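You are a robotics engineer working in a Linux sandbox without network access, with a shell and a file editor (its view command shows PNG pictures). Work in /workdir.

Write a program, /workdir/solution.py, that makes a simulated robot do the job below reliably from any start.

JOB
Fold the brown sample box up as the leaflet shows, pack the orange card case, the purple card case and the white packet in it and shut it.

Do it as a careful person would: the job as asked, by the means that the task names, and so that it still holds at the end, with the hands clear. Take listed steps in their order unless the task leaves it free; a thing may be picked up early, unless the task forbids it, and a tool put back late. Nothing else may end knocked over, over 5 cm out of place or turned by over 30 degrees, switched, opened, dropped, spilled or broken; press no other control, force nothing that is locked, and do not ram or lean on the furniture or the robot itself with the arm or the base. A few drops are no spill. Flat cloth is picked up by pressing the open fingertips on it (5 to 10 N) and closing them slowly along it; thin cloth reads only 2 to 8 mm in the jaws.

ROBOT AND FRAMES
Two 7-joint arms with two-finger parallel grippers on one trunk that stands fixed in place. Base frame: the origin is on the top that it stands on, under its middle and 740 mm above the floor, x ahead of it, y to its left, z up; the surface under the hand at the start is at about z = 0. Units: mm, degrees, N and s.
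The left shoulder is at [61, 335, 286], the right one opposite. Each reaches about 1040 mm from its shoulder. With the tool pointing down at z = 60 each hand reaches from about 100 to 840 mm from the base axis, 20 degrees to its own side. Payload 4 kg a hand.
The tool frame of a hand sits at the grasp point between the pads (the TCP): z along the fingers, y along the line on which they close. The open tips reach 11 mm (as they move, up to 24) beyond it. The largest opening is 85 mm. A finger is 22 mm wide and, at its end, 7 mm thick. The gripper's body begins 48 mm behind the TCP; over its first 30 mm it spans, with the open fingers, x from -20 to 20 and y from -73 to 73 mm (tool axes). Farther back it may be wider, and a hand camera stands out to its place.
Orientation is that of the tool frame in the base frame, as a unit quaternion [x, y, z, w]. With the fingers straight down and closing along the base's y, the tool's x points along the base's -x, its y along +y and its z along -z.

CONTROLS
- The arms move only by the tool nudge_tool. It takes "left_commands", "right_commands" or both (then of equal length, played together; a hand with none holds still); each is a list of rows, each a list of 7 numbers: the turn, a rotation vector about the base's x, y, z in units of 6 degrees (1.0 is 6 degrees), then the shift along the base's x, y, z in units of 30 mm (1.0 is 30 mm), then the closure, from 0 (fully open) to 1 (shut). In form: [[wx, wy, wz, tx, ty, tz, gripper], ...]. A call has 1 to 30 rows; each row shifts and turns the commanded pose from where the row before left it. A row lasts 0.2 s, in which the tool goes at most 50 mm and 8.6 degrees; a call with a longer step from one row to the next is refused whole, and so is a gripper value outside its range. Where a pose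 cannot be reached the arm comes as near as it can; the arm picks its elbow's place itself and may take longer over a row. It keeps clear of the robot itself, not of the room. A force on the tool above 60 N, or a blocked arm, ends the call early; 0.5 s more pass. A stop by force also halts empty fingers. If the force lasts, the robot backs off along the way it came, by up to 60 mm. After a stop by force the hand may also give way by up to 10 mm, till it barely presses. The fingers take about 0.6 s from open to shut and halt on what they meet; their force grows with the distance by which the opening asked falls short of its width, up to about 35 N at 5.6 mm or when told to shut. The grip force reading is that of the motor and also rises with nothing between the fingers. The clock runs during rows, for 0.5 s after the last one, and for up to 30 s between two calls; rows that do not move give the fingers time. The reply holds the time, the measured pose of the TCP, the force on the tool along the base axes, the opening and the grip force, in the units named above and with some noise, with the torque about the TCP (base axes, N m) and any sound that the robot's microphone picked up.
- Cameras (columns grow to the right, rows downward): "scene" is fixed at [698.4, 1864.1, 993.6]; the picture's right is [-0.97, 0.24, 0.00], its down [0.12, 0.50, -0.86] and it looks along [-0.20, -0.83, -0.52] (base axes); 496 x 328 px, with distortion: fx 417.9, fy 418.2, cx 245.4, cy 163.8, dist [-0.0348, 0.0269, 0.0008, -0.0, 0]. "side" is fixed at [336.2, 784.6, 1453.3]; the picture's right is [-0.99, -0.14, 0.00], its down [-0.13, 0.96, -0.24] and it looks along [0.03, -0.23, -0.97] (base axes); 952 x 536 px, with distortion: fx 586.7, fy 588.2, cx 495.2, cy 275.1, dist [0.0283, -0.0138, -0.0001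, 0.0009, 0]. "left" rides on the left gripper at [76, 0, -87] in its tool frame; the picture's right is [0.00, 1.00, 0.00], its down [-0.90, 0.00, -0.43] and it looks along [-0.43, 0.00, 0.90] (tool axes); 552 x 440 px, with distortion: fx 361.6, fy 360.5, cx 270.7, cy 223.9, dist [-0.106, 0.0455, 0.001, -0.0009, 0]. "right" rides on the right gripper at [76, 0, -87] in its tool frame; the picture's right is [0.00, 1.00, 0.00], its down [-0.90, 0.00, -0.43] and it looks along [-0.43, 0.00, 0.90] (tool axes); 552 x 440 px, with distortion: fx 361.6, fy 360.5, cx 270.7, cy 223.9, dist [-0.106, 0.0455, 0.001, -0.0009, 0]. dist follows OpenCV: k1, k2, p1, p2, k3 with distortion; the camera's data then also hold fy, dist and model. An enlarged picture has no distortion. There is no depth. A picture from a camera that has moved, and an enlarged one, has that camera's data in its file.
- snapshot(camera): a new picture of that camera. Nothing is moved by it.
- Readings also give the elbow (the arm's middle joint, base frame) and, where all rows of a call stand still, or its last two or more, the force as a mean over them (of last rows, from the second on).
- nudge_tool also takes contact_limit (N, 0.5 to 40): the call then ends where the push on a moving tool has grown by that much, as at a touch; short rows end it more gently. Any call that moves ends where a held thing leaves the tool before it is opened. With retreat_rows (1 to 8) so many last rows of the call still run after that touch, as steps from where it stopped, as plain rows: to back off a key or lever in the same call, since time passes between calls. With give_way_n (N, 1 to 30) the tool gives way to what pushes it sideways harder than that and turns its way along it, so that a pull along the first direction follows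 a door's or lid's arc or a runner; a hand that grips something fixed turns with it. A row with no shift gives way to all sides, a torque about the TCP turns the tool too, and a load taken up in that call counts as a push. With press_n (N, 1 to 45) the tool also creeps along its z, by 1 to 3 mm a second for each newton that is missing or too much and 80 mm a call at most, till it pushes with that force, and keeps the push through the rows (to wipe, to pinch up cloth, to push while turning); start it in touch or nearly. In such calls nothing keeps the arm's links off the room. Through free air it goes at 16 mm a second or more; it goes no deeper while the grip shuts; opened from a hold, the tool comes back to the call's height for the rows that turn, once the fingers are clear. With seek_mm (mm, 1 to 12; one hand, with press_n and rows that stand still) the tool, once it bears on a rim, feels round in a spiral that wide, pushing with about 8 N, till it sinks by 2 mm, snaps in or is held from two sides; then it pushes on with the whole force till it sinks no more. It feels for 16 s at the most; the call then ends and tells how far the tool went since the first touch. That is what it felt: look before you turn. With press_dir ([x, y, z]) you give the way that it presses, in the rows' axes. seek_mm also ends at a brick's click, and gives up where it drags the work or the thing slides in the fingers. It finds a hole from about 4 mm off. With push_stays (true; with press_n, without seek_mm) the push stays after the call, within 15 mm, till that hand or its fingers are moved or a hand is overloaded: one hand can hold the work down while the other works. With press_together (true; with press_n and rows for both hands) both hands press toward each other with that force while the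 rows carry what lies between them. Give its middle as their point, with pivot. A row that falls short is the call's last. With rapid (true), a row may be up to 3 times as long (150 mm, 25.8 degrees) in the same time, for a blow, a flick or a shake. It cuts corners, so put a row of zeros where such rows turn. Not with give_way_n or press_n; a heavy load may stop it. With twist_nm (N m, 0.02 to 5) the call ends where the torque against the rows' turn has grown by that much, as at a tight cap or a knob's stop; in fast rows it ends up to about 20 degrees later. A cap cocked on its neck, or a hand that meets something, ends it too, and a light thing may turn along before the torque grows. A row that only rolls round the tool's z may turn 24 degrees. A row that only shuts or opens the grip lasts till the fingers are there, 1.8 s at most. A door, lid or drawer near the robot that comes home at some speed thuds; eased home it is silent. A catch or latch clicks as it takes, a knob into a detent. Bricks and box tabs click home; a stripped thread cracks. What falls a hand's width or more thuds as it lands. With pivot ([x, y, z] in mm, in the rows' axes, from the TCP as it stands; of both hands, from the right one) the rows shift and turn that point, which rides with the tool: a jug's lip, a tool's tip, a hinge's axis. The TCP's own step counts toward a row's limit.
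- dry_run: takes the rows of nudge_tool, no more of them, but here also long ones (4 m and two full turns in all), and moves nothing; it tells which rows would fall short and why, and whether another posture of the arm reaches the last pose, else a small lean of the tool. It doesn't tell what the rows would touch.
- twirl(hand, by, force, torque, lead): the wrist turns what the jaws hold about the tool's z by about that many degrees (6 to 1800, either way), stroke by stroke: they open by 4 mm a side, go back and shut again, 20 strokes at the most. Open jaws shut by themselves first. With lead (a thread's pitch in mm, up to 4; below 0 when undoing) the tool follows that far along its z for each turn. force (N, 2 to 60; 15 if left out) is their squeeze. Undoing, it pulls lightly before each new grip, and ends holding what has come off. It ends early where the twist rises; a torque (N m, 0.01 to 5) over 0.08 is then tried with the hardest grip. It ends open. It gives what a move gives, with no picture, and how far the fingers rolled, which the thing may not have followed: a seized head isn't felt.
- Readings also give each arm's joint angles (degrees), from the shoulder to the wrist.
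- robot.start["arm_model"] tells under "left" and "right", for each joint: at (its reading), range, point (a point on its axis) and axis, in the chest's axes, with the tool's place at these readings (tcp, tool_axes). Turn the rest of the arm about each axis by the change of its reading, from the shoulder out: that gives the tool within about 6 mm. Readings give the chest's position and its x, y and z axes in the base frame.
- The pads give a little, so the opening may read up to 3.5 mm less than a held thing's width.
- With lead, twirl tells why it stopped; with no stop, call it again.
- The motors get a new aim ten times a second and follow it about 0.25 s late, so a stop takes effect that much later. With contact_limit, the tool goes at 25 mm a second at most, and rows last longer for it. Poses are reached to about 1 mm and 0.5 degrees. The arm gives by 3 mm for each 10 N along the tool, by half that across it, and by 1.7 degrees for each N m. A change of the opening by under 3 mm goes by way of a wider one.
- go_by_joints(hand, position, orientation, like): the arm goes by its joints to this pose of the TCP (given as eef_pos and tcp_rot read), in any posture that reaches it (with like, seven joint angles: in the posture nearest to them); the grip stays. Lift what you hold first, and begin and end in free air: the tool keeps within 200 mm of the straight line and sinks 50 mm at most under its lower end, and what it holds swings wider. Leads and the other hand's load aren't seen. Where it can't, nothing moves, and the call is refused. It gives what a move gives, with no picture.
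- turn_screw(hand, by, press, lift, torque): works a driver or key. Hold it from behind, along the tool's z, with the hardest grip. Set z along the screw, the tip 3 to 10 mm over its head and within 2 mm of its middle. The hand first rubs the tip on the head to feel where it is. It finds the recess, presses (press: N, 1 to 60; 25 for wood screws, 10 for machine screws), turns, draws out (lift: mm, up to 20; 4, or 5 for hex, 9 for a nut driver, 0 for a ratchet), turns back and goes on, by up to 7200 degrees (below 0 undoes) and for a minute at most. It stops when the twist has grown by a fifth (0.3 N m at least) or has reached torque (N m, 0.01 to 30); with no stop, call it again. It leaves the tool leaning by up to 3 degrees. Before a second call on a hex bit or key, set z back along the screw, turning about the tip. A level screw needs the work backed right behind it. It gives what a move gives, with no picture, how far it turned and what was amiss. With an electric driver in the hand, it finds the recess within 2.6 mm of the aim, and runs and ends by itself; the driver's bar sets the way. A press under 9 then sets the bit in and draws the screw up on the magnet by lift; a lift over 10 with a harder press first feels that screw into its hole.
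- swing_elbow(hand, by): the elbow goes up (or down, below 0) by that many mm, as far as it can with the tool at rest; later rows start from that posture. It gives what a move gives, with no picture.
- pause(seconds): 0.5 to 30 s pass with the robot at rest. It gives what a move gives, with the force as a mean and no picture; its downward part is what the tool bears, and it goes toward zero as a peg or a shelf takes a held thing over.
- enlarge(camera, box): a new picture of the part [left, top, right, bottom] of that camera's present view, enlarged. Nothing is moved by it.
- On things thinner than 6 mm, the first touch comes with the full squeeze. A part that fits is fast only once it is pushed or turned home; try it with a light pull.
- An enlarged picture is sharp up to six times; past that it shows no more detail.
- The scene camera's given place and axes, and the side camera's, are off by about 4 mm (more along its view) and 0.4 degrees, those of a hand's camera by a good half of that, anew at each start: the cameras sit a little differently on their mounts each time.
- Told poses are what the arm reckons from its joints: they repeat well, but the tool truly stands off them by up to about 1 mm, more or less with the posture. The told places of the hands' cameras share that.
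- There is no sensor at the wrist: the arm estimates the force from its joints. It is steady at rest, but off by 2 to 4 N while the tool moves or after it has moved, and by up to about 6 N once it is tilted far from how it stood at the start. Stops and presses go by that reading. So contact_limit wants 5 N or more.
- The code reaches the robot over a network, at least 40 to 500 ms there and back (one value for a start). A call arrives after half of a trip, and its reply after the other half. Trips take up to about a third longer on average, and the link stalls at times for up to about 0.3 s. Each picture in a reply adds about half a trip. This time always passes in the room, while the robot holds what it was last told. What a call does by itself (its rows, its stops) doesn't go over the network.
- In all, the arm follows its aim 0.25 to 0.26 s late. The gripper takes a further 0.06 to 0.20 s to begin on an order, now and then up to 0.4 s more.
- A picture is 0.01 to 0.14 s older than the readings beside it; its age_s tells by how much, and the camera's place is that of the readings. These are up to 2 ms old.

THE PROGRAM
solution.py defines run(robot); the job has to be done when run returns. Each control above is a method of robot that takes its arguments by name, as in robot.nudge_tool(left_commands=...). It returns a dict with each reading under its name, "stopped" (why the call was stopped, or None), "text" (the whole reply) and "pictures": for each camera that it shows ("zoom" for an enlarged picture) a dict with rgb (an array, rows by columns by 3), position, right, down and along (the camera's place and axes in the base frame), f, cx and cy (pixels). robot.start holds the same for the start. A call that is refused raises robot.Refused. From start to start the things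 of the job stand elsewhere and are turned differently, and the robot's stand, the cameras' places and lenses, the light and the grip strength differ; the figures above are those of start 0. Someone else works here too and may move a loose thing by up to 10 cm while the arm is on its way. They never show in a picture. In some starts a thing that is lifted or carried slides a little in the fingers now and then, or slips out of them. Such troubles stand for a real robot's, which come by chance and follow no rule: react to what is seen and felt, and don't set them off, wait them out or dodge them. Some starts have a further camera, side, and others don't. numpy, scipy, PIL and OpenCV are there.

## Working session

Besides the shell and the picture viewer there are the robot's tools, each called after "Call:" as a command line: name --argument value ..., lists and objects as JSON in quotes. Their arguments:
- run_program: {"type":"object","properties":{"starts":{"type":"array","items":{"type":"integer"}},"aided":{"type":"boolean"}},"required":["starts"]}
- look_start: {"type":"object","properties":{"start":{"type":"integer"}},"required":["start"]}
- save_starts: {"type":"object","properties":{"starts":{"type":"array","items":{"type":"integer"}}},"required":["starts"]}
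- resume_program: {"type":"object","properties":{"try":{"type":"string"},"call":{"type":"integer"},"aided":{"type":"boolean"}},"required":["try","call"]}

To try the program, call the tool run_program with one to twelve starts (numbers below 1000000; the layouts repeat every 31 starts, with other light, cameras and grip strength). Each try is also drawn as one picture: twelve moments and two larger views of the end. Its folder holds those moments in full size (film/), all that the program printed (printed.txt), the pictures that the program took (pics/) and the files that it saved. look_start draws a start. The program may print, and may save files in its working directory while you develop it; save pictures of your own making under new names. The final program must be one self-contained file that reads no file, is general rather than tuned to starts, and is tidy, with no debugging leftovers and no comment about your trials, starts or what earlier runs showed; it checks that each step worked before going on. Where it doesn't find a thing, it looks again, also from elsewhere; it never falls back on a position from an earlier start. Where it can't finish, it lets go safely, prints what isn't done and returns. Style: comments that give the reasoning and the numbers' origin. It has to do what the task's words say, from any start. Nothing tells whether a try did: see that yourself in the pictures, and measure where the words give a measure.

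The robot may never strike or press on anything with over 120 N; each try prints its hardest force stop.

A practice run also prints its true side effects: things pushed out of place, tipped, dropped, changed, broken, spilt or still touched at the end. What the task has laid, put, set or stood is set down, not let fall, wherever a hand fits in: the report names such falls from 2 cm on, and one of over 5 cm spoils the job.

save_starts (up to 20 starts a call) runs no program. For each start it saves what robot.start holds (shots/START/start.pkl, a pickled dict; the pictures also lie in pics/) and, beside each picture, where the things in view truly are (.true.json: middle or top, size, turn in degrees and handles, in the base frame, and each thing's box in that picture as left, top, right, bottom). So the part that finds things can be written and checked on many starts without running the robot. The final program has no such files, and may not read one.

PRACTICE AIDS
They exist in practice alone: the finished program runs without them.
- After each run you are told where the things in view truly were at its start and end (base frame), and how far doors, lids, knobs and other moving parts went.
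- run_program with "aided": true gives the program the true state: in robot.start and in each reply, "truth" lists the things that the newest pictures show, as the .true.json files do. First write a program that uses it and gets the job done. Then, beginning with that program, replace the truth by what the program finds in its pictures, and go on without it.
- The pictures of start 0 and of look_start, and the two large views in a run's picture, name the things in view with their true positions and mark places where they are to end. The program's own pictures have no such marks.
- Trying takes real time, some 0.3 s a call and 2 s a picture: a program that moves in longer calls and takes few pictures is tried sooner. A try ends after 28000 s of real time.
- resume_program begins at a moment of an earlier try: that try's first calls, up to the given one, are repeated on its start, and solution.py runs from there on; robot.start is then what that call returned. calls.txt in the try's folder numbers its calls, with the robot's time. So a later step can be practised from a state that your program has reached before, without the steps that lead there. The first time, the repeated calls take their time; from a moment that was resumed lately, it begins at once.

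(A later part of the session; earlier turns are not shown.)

View /workdir/tmp/all_side.png

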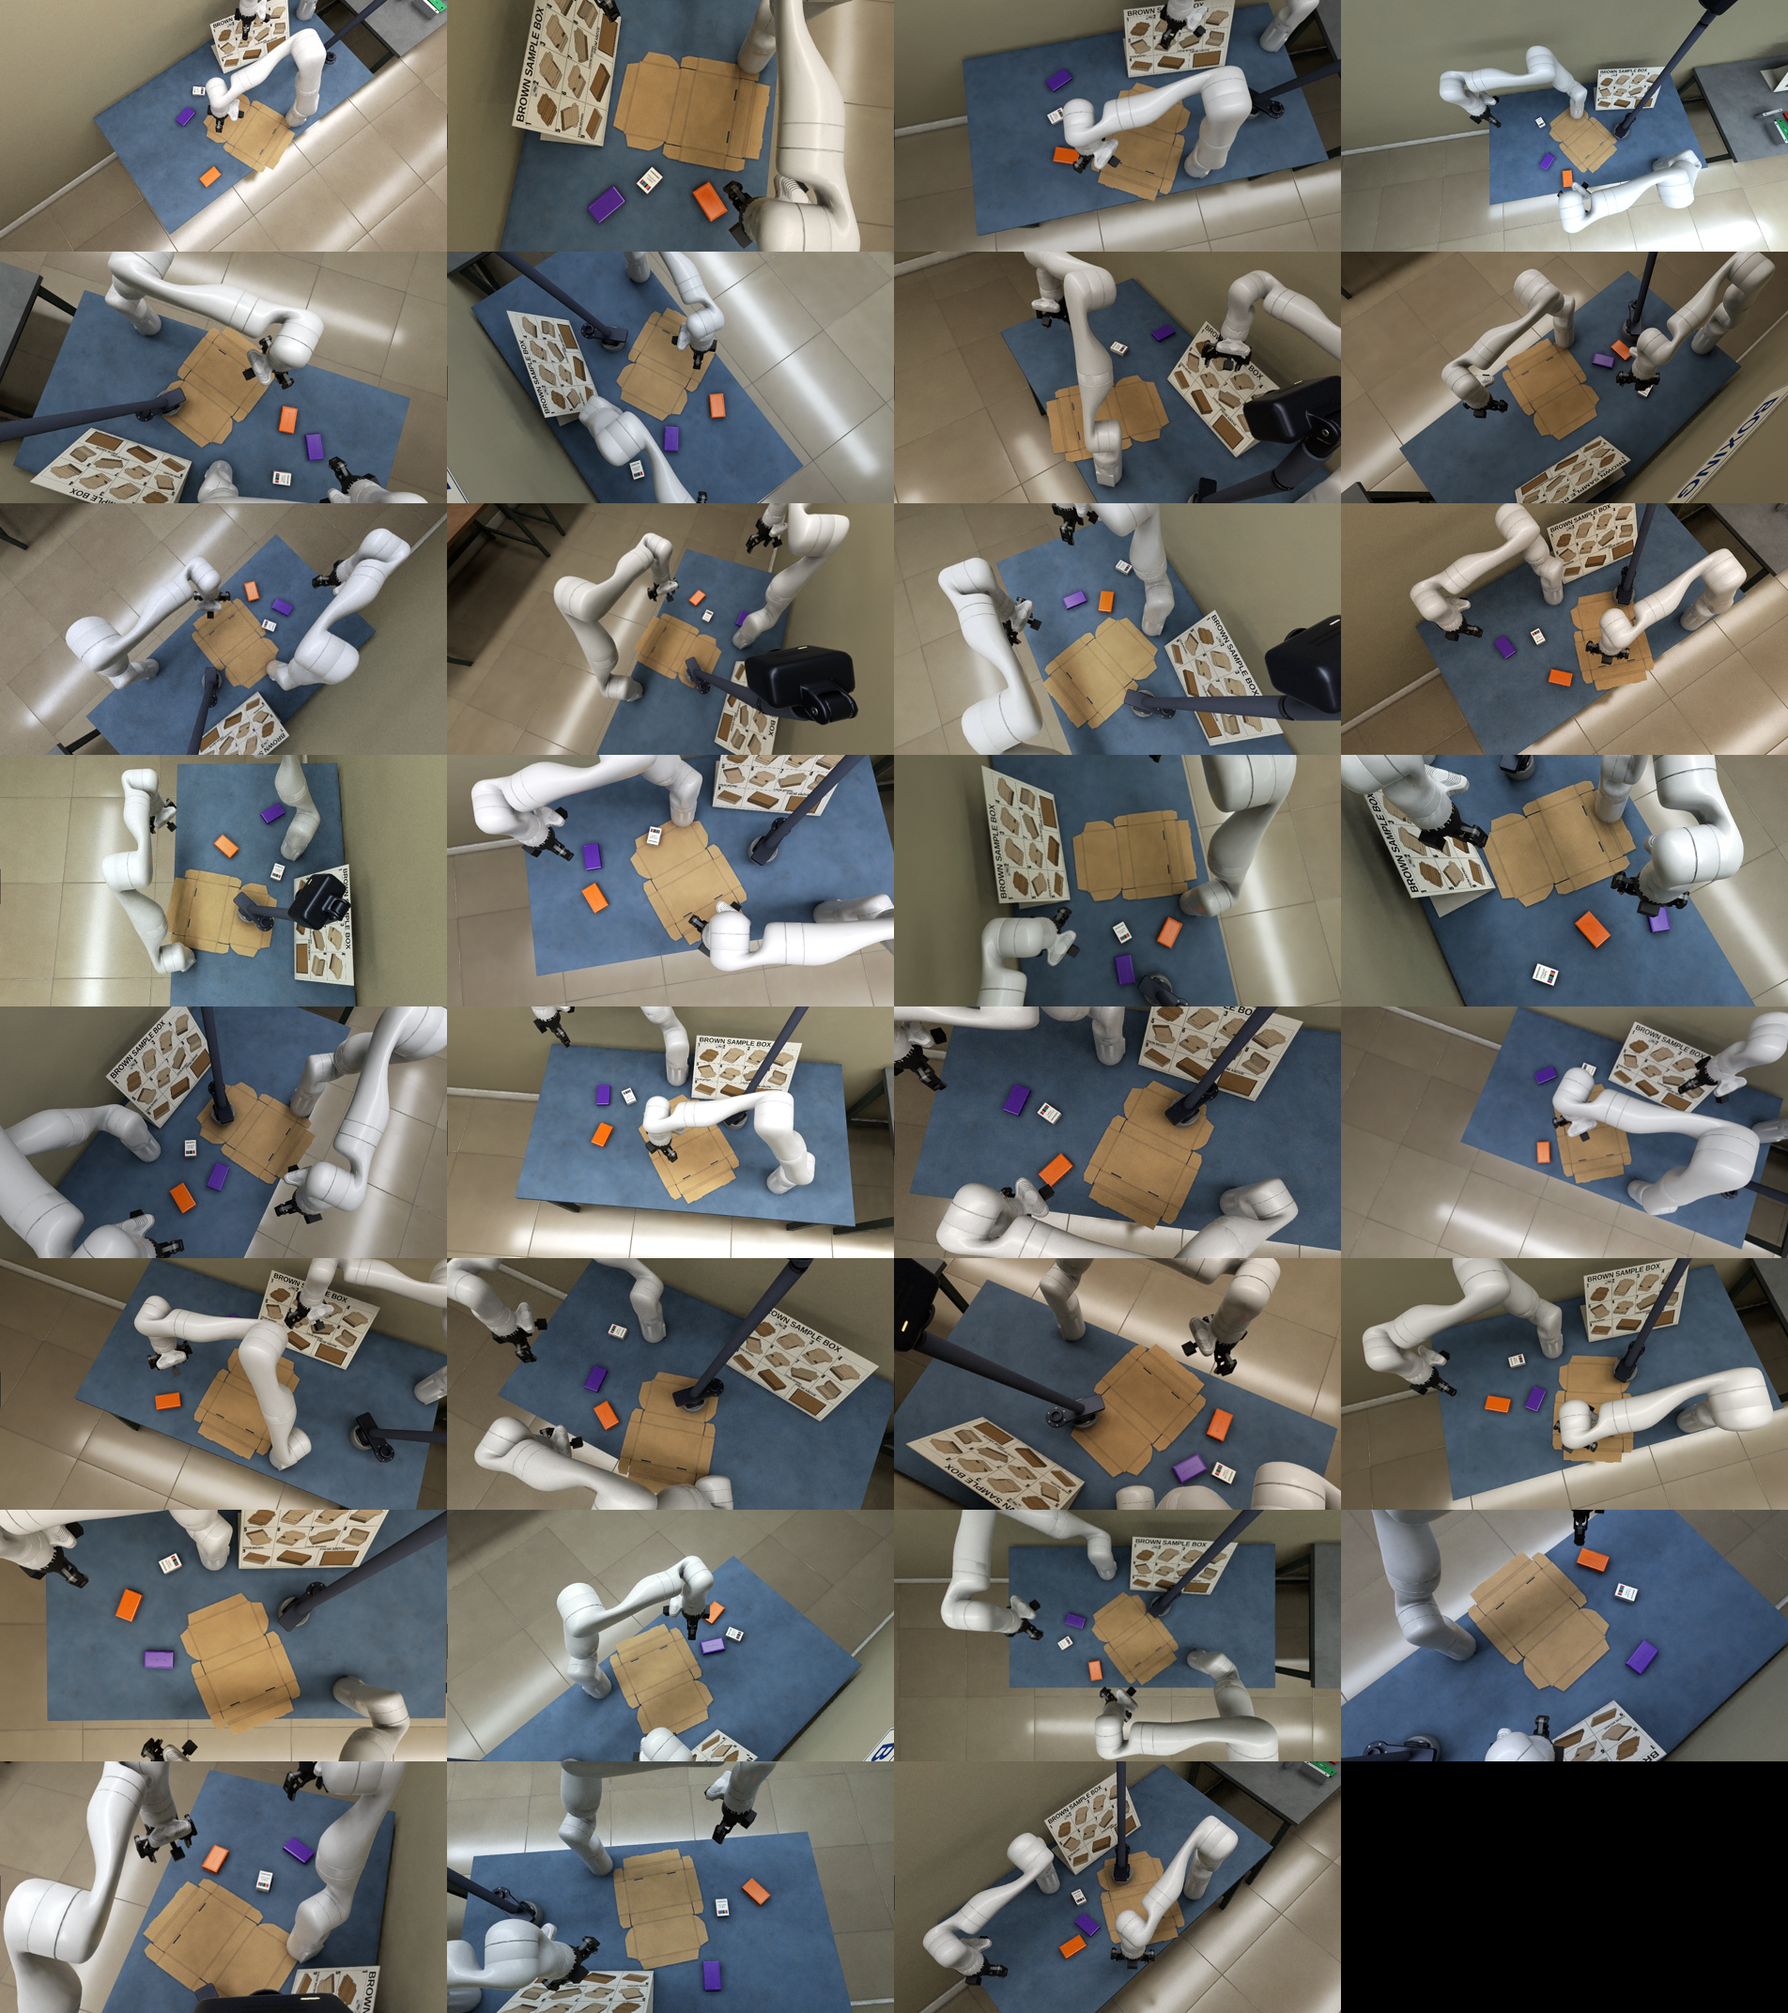

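View /workdir/tmp/all_scene.png

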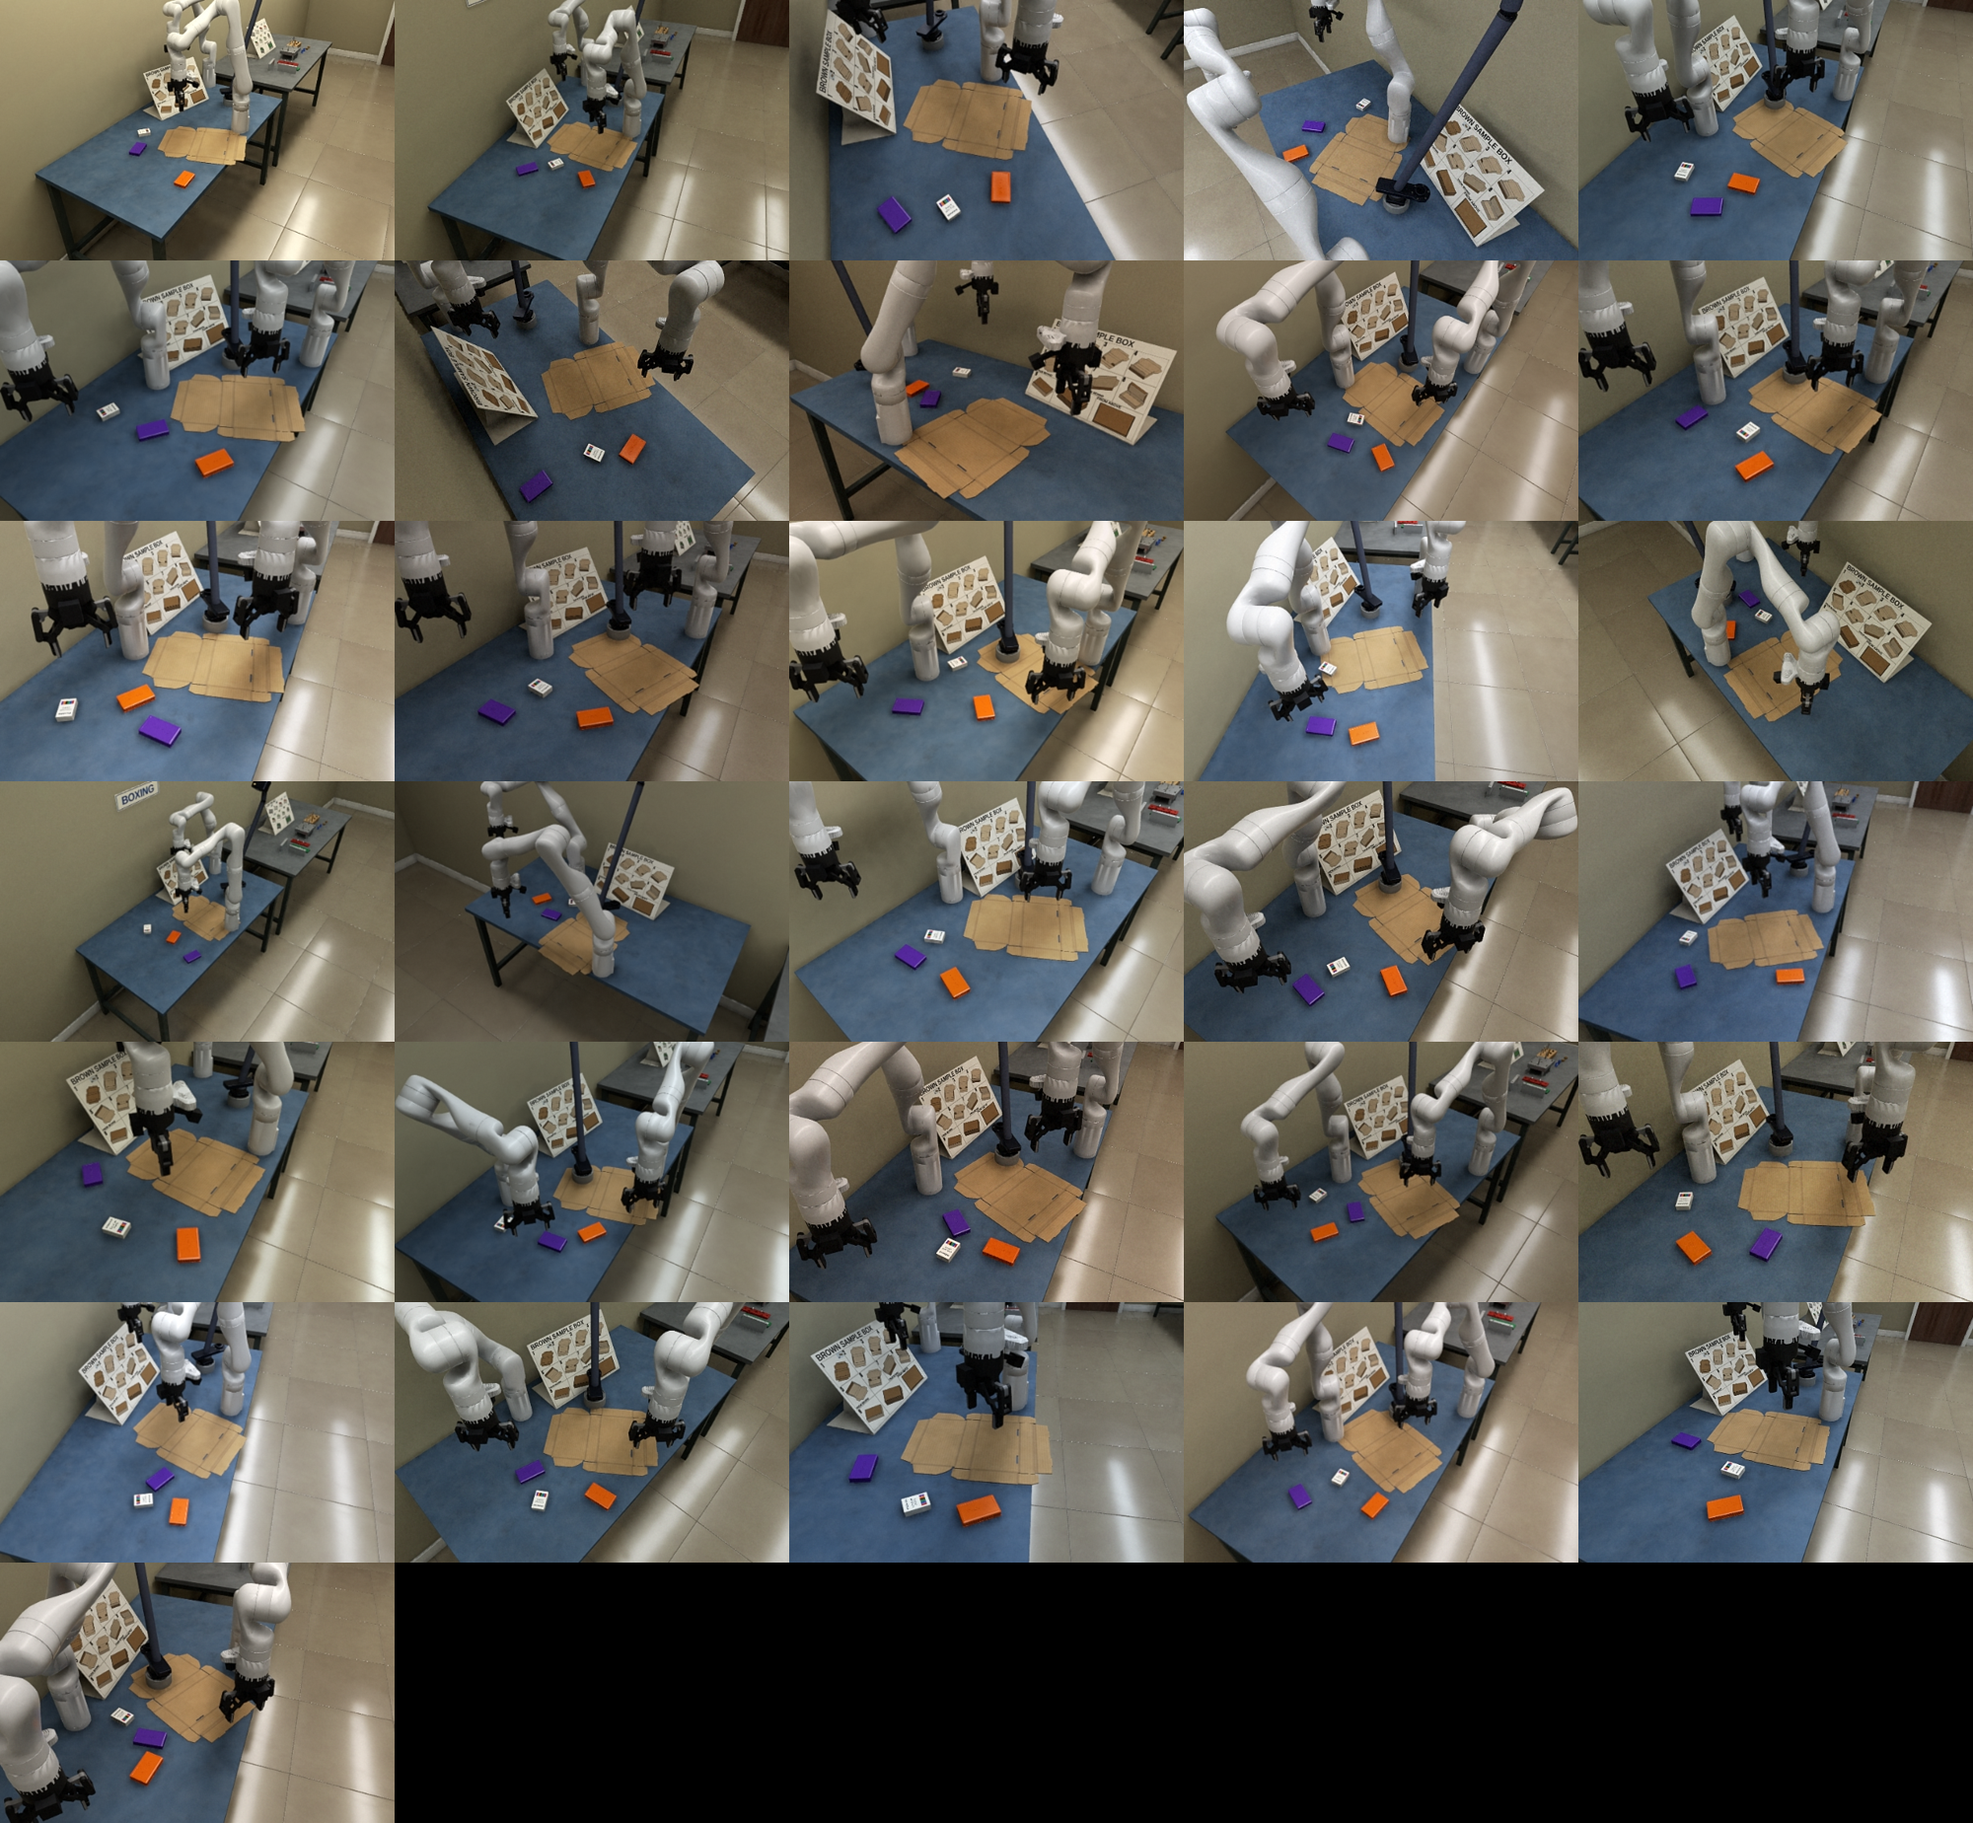

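```bash
cd /workdir; cat > solution.py <<'E'
import json
def run(robot):
    for t in robot.start.get('truth',[]): print(json.dumps(t))
    print([m for m in dir(robot) if not m.startswith('_')])
    r=robot.enlarge(camera='side', box=[150,40,370,330])
    print(r['text'])
    r=robot.enlarge(camera='side', box=[160,50,360,190])
    r=robot.enlarge(camera='side', box=[140,170,340,320])
    r=robot.enlarge(camera='side', box=[340,90,700,370])
    print({k:v for k,v in r['pictures']['zoom'].items() if k!='rgb'}, r['pictures']['zoom']['rgb'].shape)
E
python3 - <<'E'
import pickle
from PIL import Image
for s in (1,14):
    d=pickle.load(open(f'/workdir/shots/{s}/start.pkl','rb'))
    print(d['pictures']['side']['rgb'].shape)
E
python3 - <<'E'
import json,glob
T={}
for f in glob.glob(f'/workdir/shots/14/pics/*.true.json'):
    for t in json.load(open(f))['things']: T[t['name']]=t
for t in T.values(): print(t)
E
```

```text
(536, 952, 3)
(536, 952, 3)
{'name': 'brown sample box', 'centre': [295.0, -395.0, 2.0], 'size': [243.0, 143.0, 3.0], 'yaw': -49.0, 'tilt': 0, 'foot_top_z': [0.0, 3.0]}
{'name': 'orange card case', 'centre': [70.0, -191.0, 9.0], 'size': [59.0, 99.0, 18.0], 'yaw': 7.0, 'tilt': 0, 'foot_top_z': [0.0, 18.0]}
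{'name': 'brown sample box inside', 'top': [296.0, -394.0, 3.0], 'size': [216.0, 106.0], 'yaw': -49.0}
{'name': 'purple card case', 'centre': [130.0, 12.0, 9.0], 'size': [59.0, 99.0, 18.0], 'yaw': -136.0, 'tilt': 0, 'foot_top_z': [0.0, 18.0]}
{'name': 'white packet', 'centre': [213.0, -93.0, 10.0], 'size': [44.0, 66.0, 20.0], 'yaw': -116.0, 'tilt': 0, 'foot_top_z': [0.0, 20.0], 'box': [152, -7, 164, -2]}
{'name': 'brown sample box left lid wing', 'centre': [346.0, -172.0, 2.0], 'handles': [[346.0, -156.0, 2.0]], 'moves': 'turns', 'axis': [0.75, 0.66, 0.0], 'pivot': [355.0, -187.0, 2.0], 'now': 0.0, 'shut_open': [90.0, 0.0], 'box': [12, 67, 133, 175]}
{'name': 'brown sample box right front ear', 'centre': [317.0, -568.0, 2.0], 'handles': [[298.0, -579.0, 2.0]], 'moves': 'turns', 'axis': [-0.66, 0.75, 0.0], 'pivot': [339.0, -549.0, 2.0], 'now': -0.0, 'shut_open': [90.0, 0.0]}
{'name': 'brown sample box right side', 'centre': [390.0, -504.0, 2.0], 'moves': 'turns', 'axis': [-0.75, -0.66, 0.0], 'pivot': [375.0, -487.0, 2.0], 'now': 0.0, 'shut_open': [90.0, 0.0]}
{'name': 'brown sample box right back ear', 'centre': [460.0, -442.0, 2.0], 'handles': [[472.0, -426.0, 2.0]], 'moves': 'turns', 'axis': [0.66, -0.75, 0.0], 'pivot': [441.0, -459.0, 2.0], 'now': 0.0, 'shut_open': [90.0, 0.0]}
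{'name': 'brown sample box left back ear', 'centre': [270.0, -226.0, 2.0], 'handles': [[290.0, -220.0, 2.0]], 'moves': 'turns', 'axis': [0.66, -0.75, 0.0], 'pivot': [250.0, -242.0, 2.0], 'now': 0.0, 'shut_open': [90.0, 0.0], 'box': [-14, -3, 39, 69]}
{'name': 'brown sample box lid flap', 'centre': [496.0, -219.0, 2.0], 'handles': [[504.0, -212.0, 2.0]], 'moves': 'turns', 'axis': [0.66, -0.75, 0.0], 'pivot': [482.0, -231.0, 2.0], 'now': 0.0, 'shut_open': [90.0, 0.0], 'box': [4, 181, 141, 318]}
{'name': 'leaflet', 'centre': [660.0, -163.0, 133.0], 'size': [420.0, 193.0, 265.0], 'yaw': -45.0, 'tilt': 0, 'foot_top_z': [0.0, 265.0], 'box': [46, 215, 316, 457]}
{'name': 'brown sample box lid', 'centre': [432.0, -274.0, 2.0], 'moves': 'turns', 'axis': [0.66, -0.75, 0.0], 'pivot': [382.0, -318.0, 2.0], 'now': -0.0, 'shut_open': [90.0, 0.0], 'box': [-16, 67, 126, 306]}
{'name': 'brown sample box front wall', 'centre': [224.0, -458.0, 2.0], 'moves': 'turns', 'axis': [-0.66, 0.75, 0.0], 'pivot': [241.0, -443.0, 2.0], 'now': -0.0, 'shut_open': [90.0, 0.0]}
{'name': 'brown sample box wall top', 'centre': [204.0, -475.0, 2.0], 'moves': 'turns', 'axis': [-0.66, 0.75, 0.0], 'pivot': [207.0, -472.0, 2.0], 'now': -0.0, 'shut_open': [90.0, 0.0]}
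{'name': 'brown sample box inner wall', 'centre': [185.0, -491.0, 2.0], 'handles': [[175.0, -501.0, 2.0]], 'moves': 'turns', 'axis': [-0.66, 0.75, 0.0], 'pivot': [202.0, -477.0, 2.0], 'now': -0.0, 'shut_open': [90.0, 0.0]}
```

Call:
run_program --starts '[1]' --aided true

```text
start 1: the program ran to its end; ended at 0 s after 4 calls; force stops 0; side effects: none; picture: runs/004_start1/film.png
truly, at the start (base frame, mm): brown sample box middle [267.0, 384.0, 2.0], turned -139.0 degrees; orange card case middle [437.0, 593.0, 9.0], turned -5.0 degrees; brown sample box inside top [268.0, 382.0, 3.0], turned -139.0 degrees; purple card case middle [682.0, 416.0, 9.0], turned 92.0 degrees; white packet middle [540.0, 437.0, 10.0], turned 100.0 degrees; leaflet middle [518.0, 50.0, 133.0], turned -133.0 degrees; brown sample box right lid wing middle [289.0, 155.0, 2.0], turned to 0.0 degrees (shut 90.0, open 0.0); brown sample box lid flap middle [444.0, 183.0, 2.0], turned to 0.0 degrees (shut 90.0, open 0.0); brown sample box lid middle [388.0, 246.0, 2.0], turned to -0.0 degrees (shut 90.0, open 0.0); brown sample box left front ear middle [311.0, 551.0, 2.0], turned to -0.0 degrees (shut 90.0, open 0.0); brown sample box right back ear middle [220.0, 218.0, 2.0], turned to 0.0 degrees (shut 90.0, open 0.0); brown sample box left side middle [375.0, 479.0, 2.0], turned to 0.0 degrees (shut 90.0, open 0.0); brown sample box back wall middle [329.0, 313.0, 2.0], turned to -0.0 degrees (shut 90.0, open 0.0); brown sample box left back ear middle [436.0, 409.0, 2.0], turned to 0.0 degrees (shut 90.0, open 0.0); brown sample box left lid wing middle [490.0, 333.0, 2.0], turned to 0.0 degrees (shut 90.0, open 0.0); brown sample box right side middle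 [158.0, 288.0, 2.0], turned to 0.0 degrees (shut 90.0, open 0.0)
truly, at the end (base frame, mm): brown sample box middle [267.0, 384.0, 2.0], turned -139.0 degrees; orange card case middle [437.0, 593.0, 9.0], turned -5.0 degrees; brown sample box inside top [268.0, 382.0, 3.0], turned -139.0 degrees; purple card case middle [682.0, 416.0, 9.0], turned 92.0 degrees; white packet middle [540.0, 437.0, 10.0], turned 100.0 degrees; leaflet middle [518.0, 50.0, 133.0], turned -133.0 degrees; brown sample box right lid wing middle [289.0, 155.0, 2.0], turned to 0.0 degrees (shut 90.0, open 0.0); brown sample box lid flap middle [444.0, 183.0, 2.0], turned to 0.0 degrees (shut 90.0, open 0.0); brown sample box lid middle [388.0, 246.0, 2.0], turned to -0.0 degrees (shut 90.0, open 0.0); brown sample box left front ear middle [311.0, 551.0, 2.0], turned to -0.0 degrees (shut 90.0, open 0.0); brown sample box right back ear middle [220.0, 218.0, 2.0], turned to 0.0 degrees (shut 90.0, open 0.0); brown sample box left side middle [375.0, 479.0, 2.0], turned to 0.0 degrees (shut 90.0, open 0.0); brown sample box back wall middle [329.0, 313.0, 2.0], turned to -0.0 degrees (shut 90.0, open 0.0); brown sample box left back ear middle [436.0, 409.0, 2.0], turned to 0.0 degrees (shut 90.0, open 0.0); brown sample box left lid wing middle [490.0, 333.0, 2.0], turned to 0.0 degrees (shut 90.0, open 0.0); brown sample box right side middle [158.0, 288.0, 2.0], turned to 0.0 degrees (shut 90.0, open 0.0)
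truly, parts that move: brown sample box right lid wing turns from 90 (shut) to 0 (open) degrees: 0 at the start, 0 to 0 on the way, 0 at the end; brown sample box lid flap turns from 90 (shut) to 0 (open) degrees: 0 at the start, 0 to 0 on the way, 0 at the end; brown sample box lid turns from 90 (shut) to 0 (open) degrees: -0 at the start, -0 to -0 on the way, -0 at the end; brown sample box left front ear turns from 90 (shut) to 0 (open) degrees: -0 at the start, -0 to -0 on the way, -0 at the end; brown sample box right back ear turns from 90 (shut) to 0 (open) degrees: 0 at the start, 0 to 0 on the way, 0 at the end; brown sample box left side turns from 90 (shut) to 0 (open) degrees: 0 at the start, 0 to 0 on the way, 0 at the end; brown sample box back wall turns from 90 (shut) to 0 (open) degrees: -0 at the start, -0 to -0 on the way, -0 at the end; brown sample box left back ear turns from 90 (shut) to 0 (open) degrees: 0 at the start, 0 to 0 on the way, 0 at the end
 "centre": [518.0, 50.0, 133.0], "size": [420.0, 193.0, 265.0], "yaw": -133.0, "tilt": 0, "foot_top_z": [0.0, 265.0]}
{"name": "brown sample box right lid wing", "centre": [289.0, 155.0, 2.0], "handles": [[287.0, 140.0, 2.0]], "moves": "turns", "axis": [-0.66, 0.75, 0.0], "pivot": [300.0, 169.0, 2.0], "now": 0.0, "shut_open": [90.0, 0.0]}
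{"name": "brown sample box lid flap", "centre": [444.0, 183.0, 2.0], "handles": [[451.0, 175.0, 2.0]], "moves": "turns", "axis": [-0.75, -0.66, 0.0], "pivot": [431.0, 196.0, 2.0], "now": 0.0, "shut_open": [90.0, 0.0]}
{"name": "brown sample box lid", "centre": [388.0, 246.0, 2.0], "moves": "turns", "axis": [-0.75, -0.66, 0.0], "pivot": [344.0, 296.0, 2.0], "now": -0.0, "shut_open": [90.0, 0.0]}
{"name": "brown sample box left front ear", "centre": [311.0, 551.0, 2.0], "handles": [[289.0, 562.0, 2.0]], "moves": "turns", "axis": [0.75, 0.66, 0.0], "pivot": [330.0, 531.0, 2.0], "now": -0.0, "shut_open": [90.0, 0.0]}
{"name": "brown sample box right back ear", "centre": [220.0, 218.0, 2.0], "handles": [[236.0, 207.0, 2.0]], "moves": "turns", "axis": [-0.75, -0.66, 0.0], "pivot": [203.0, 237.0, 2.0], "now": 0.0, "shut_open": [90.0, 0.0]}
{"name": "brown sample box left side", "centre": [375.0, 479.0, 2.0], "moves": "turns", "axis": [0.66, -0.75, 0.0], "pivot": [358.0, 464.0, 2.0], "now": 0.0, "shut_open": [90.0, 0.0]}
{"name": "brown sample box back wall", "centre": [329.0, 313.0, 2.0], "moves": "turns", "axis": [-0.75, -0.66, 0.0], "pivot": [314.0, 330.0, 2.0], "now": -0.0, "shut_open": [90.0, 0.0]}
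{"name": "brown sample box left back ear", "centre": [436.0, 409.0, 2.0], "handles": [[442.0, 388.0, 2.0]], "moves": "turns", "axis": [-0.75, -0.66, 0.0], "pivot": [420.0, 428.0, 2.0], "now": 0.0, "shut_open": [90.0, 0.0]}
{"name": "brown sample box left lid wing", "centre": [490.0, 333.0, 2.0], "handles": [[506.0, 333.0, 2.0]], "moves": "turns", "axis": [0.66, -0.75, 0.0], "pivot": [476.0, 323.0, 2.0], "now": 0.0, "shut_open": [90.0, 0.0]}
{"name": "brown sample box right side", "centre": [158.0, 288.0, 2.0], "moves": "turns", "axis": [-0.66, 0.75, 0.0], "pivot": [175.0, 303.0, 2.0], "now": 0.0, "shut_open": [90.0, 0.0]}
['Refused', 'start']
1.86 times; it has an f, cx and cy of its own
{'position': array([ 485.4,  506.1, 1044.4]), 'right': array([-0.7903,  0.6127,  0.    ]), 'down': array([ 0.6037,  0.7786, -0.1714]), 'along': array([-0.105 , -0.1354, -0.9852]), 'f': 1407.8, 'cx': 428.6, 'cy': 354.5, 'age_s': 0.1} (537, 952, 3)
```

```bash
cd /workdir; ls -R runs/004_start1; cat runs/004_start1/calls.txt
```

```text
runs/004_start1:
calls.txt
film
film.png
pics
printed.txt
solution.py

runs/004_start1/film:
00_0s.png
01_0s.png
02_0s.png
03_0s.png
04_0s.png
05_0s.png
06_0s.png
07_0s.png
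08_0s.png
09_0s.png
10_0s.png
11_0s.png

runs/004_start1/pics:
000_left.json
000_left.png
000_right.json
000_right.png
000_scene.json
000_scene.png
000_side.json
000_side.png
001_zoom.json
001_zoom.png
002_zoom.json
002_zoom.png
003_zoom.json
003_zoom.png
004_zoom.json
004_zoom.png
1 0.1 s enlarge
2 0.1 s enlarge
3 0.2 s enlarge
4 0.3 s enlarge
```

```bash
cd /workdir; cat > tools/cam.py <<'E'
import numpy as np, cv2, json
from PIL import Image
def load(png):
    c=json.load(open(png[:-4]+'.json')); c={k:(np.array(v) if isinstance(v,list) else v) for k,v in c.items()}
    c['rgb']=np.array(Image.open(png).convert('RGB')); return c
def project(c,P):
    P=np.asarray(P,float); d=P-np.asarray(c['position'])
    z=d@np.asarray(c['along']); x=d@np.asarray(c['right'])/z; y=d@np.asarray(c['down'])/z
    if c.get('dist') is not None:
        k1,k2,p1,p2,k3=c['dist']; r2=x*x+y*y; g=1+k1*r2+k2*r2**2+k3*r2**3
        x,y=x*g+2*p1*x*y+p2*(r2+2*x*x), y*g+p1*(r2+2*y*y)+2*p2*x*y
    return np.stack([c['f']*x+c['cx'],c.get('fy',c['f'])*y+c['cy']],-1)
def rectify(c,o,u,v,w,h,s):
    gx,gy=np.meshgrid(np.arange(w),np.arange(h))
    P=np.asarray(o)+gx[...,None]*s*np.asarray(u)+gy[...,None]*s*np.asarray(v)
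    q=project(c,P).astype(np.float32)
    return cv2.remap(c['rgb'],q[...,0],q[...,1],cv2.INTER_CUBIC)
E
python3 - <<'E'
from PIL import Image
for i in (1,2,3):
    im=Image.open(f'/workdir/runs/004_start1/pics/00{i}_zoom.png').rotate(-80,expand=True,resample=Image.BICUBIC); im.save(f'/workdir/tmp/leaf{i}.png'); print(im.size)
E
```

```text
(696, 1031)
(696, 1031)
(696, 1031)
```

View /workdir/tmp/leaf1.png

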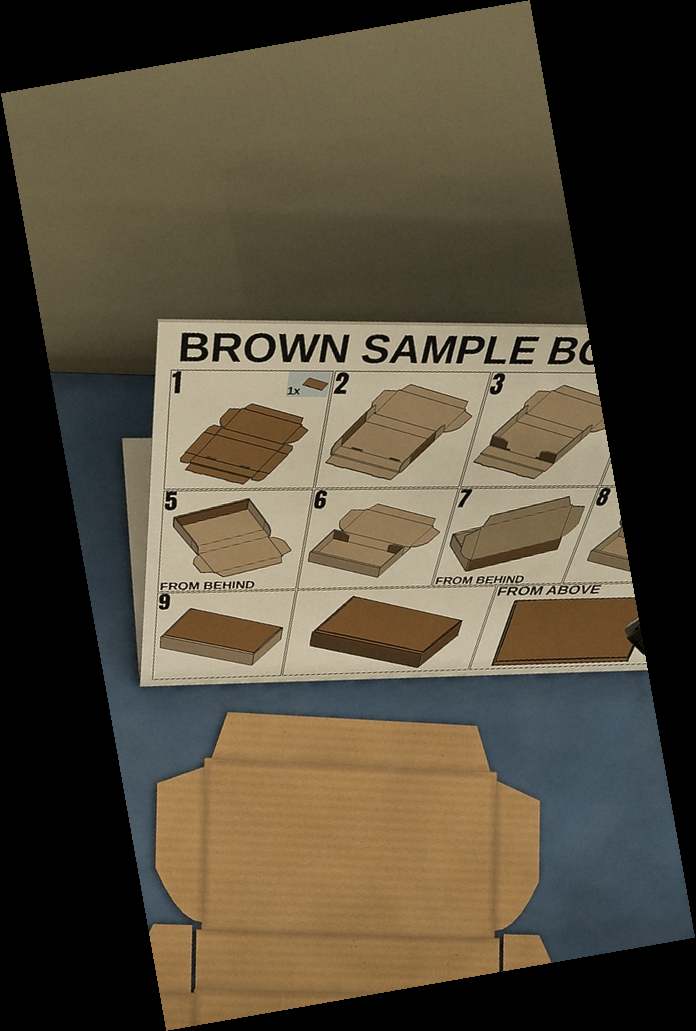

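View /workdir/runs/004_start1/pics/004_zoom.png

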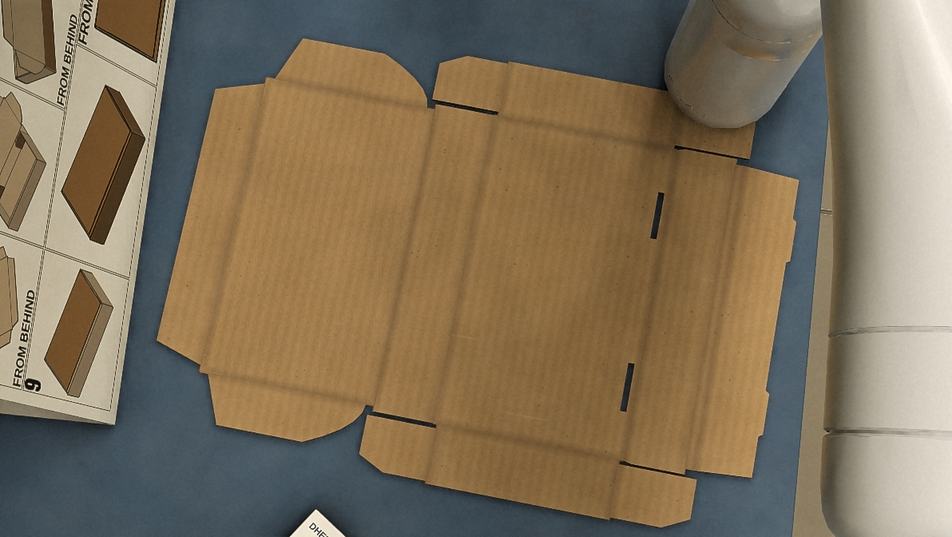

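```bash
cd /workdir; cat > solution.py <<'E'
import json
def run(robot):
    # side camera, leaflet
    for x in (140,215):
        for y in (40,110,180,250):
            r=robot.enlarge(camera='side', box=[x,y,x+150,y+85])
    r=robot.enlarge(camera='side', box=[360,100,640,320])
    r=robot.enlarge(camera='side', box=[370,110,520,215])
    r=robot.enlarge(camera='side', box=[370,205,520,310])
    r=robot.enlarge(camera='side', box=[490,110,640,215])
    r=robot.enlarge(camera='side', box=[490,205,640,310])
E
```

```text
(no output)
```

Call:
run_program --starts '[14]'

```text
start 14: the program ran to its end; ended at 5 s after 13 calls; force stops 0; side effects: none; picture: runs/005_start14/film.png
truly, at the start (base frame, mm): brown sample box middle [295.0, -395.0, 2.0], turned -49.0 degrees; orange card case middle [70.0, -191.0, 9.0], turned 7.0 degrees; brown sample box inside top [296.0, -394.0, 3.0], turned -49.0 degrees; purple card case middle [130.0, 12.0, 9.0], turned -136.0 degrees; white packet middle [213.0, -93.0, 10.0], turned -116.0 degrees; brown sample box left lid wing middle [346.0, -172.0, 2.0], turned to 0.0 degrees (shut 90.0, open 0.0); brown sample box right front ear middle [317.0, -568.0, 2.0], turned to -0.0 degrees (shut 90.0, open 0.0); brown sample box right side middle [390.0, -504.0, 2.0], turned to 0.0 degrees (shut 90.0, open 0.0); brown sample box right back ear middle [460.0, -442.0, 2.0], turned to 0.0 degrees (shut 90.0, open 0.0); brown sample box left back ear middle [270.0, -226.0, 2.0], turned to 0.0 degrees (shut 90.0, open 0.0); brown sample box lid flap middle [496.0, -219.0, 2.0], turned to 0.0 degrees (shut 90.0, open 0.0); leaflet middle [660.0, -163.0, 133.0], turned -45.0 degrees; brown sample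 box lid middle [432.0, -274.0, 2.0], turned to -0.0 degrees (shut 90.0, open 0.0); brown sample box front wall middle [224.0, -458.0, 2.0], turned to -0.0 degrees (shut 90.0, open 0.0); brown sample box wall top middle [204.0, -475.0, 2.0], turned to -0.0 degrees (shut 90.0, open 0.0); brown sample box inner wall middle [185.0, -491.0, 2.0], turned to -0.0 degrees (shut 90.0, open 0.0)
truly, at the end (base frame, mm): brown sample box middle [295.0, -395.0, 2.0], turned -49.0 degrees; orange card case middle [70.0, -191.0, 9.0], turned 7.0 degrees; brown sample box inside top [296.0, -394.0, 3.0], turned -49.0 degrees; purple card case middle [130.0, 12.0, 9.0], turned -136.0 degrees; white packet middle [213.0, -93.0, 10.0], turned -116.0 degrees; brown sample box left lid wing middle [346.0, -172.0, 2.0], turned to 0.0 degrees (shut 90.0, open 0.0); brown sample box right front ear middle [317.0, -568.0, 2.0], turned to -0.0 degrees (shut 90.0, open 0.0); brown sample box right side middle [390.0, -504.0, 2.0], turned to 0.0 degrees (shut 90.0, open 0.0); brown sample box right back ear middle [460.0, -442.0, 2.0], turned to 0.0 degrees (shut 90.0, open 0.0); brown sample box left back ear middle [270.0, -226.0, 2.0], turned to 0.0 degrees (shut 90.0, open 0.0); brown sample box lid flap middle [496.0, -219.0, 2.0], turned to 0.0 degrees (shut 90.0, open 0.0); leaflet middle [660.0, -163.0, 133.0], turned -45.0 degrees; brown sample box lid middle [432.0, -274.0, 2.0], turned to -0.0 degrees (shut 90.0, open 0.0); brown sample box front wall middle [224.0, -458.0, 2.0], turned to -0.0 degrees (shut 90.0, open 0.0); brown sample box wall top middle [204.0, -475.0, 2.0], turned to -0.0 degrees (shut 90.0, open 0.0); brown sample box inner wall middle [185.0, -491.0,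 2.0], turned to -0.0 degrees (shut 90.0, open 0.0)
truly, parts that move: brown sample box left lid wing turns from 90 (shut) to 0 (open) degrees: 0 at the start, 0 to 0 on the way, 0 at the end; brown sample box right front ear turns from 90 (shut) to 0 (open) degrees: -0 at the start, -0 to -0 on the way, -0 at the end; brown sample box right side turns from 90 (shut) to 0 (open) degrees: 0 at the start, 0 to 0 on the way, 0 at the end; brown sample box right back ear turns from 90 (shut) to 0 (open) degrees: 0 at the start, 0 to 0 on the way, 0 at the end; brown sample box left back ear turns from 90 (shut) to 0 (open) degrees: 0 at the start, 0 to 0 on the way, 0 at the end; brown sample box lid flap turns from 90 (shut) to 0 (open) degrees: 0 at the start, 0 to 0 on the way, 0 at the end; brown sample box lid turns from 90 (shut) to 0 (open) degrees: -0 at the start, -0 to -0 on the way, -0 at the end; brown sample box front wall turns from 90 (shut) to 0 (open) degrees: -0 at the start, -0 to -0 on the way, -0 at the end
```

```bash
cd /workdir; python3 - <<'E'
import sys; sys.path.insert(0,'tools')
from cam import *
# leaflet plane: centre 660,-163,133, yaw -45, leaning
yaw=np.radians(-45); u=np.array([np.cos(yaw),np.sin(yaw),0]); n=np.array([-u[1],u[0],0])
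c=np.array([660,-163,133.])
bot=c-n*96-[0,0,133]; top=c+n*35+[0,0,132]
v=(bot-top); L=np.linalg.norm(v); v/=L
s=0.24; W,H=int(460/s),int((L+30)/s)
out=np.zeros((H,W,3),np.uint8)
for i in range(1,9):
    cam=load(f'runs/005_start14/pics/{i:03d}_zoom.png')
    im=rectify(cam,top-u*230-v*15,u,v,W,H,s)
    m=cv2.erode((im.sum(2)>0).astype(np.uint8),np.ones((15,15)))>0
    out[m]=im[m]
Image.fromarray(np.clip(out*1.5,0,255).astype(np.uint8)).save('tmp/leaflet.png')
# blank
o=np.array([295,-395,3.]); s=0.33
W,H=int(380/s),int(480/s)
out=np.zeros((H,W,3),np.uint8)
for i in range(9,14):
    cam=load(f'runs/005_start14/pics/{i:03d}_zoom.png')
    im=rectify(cam,o-u*190+n*300,u,-n,W,H,s)
    m=cv2.erode((im.sum(2)>0).astype(np.uint8),np.ones((15,15)))>0
    out[m]=im[m]
out=np.clip(out*1.4,0,255).astype(np.uint8)
Image.fromarray(out).save('tmp/blank.png')
E
```

```text
(no output)
```

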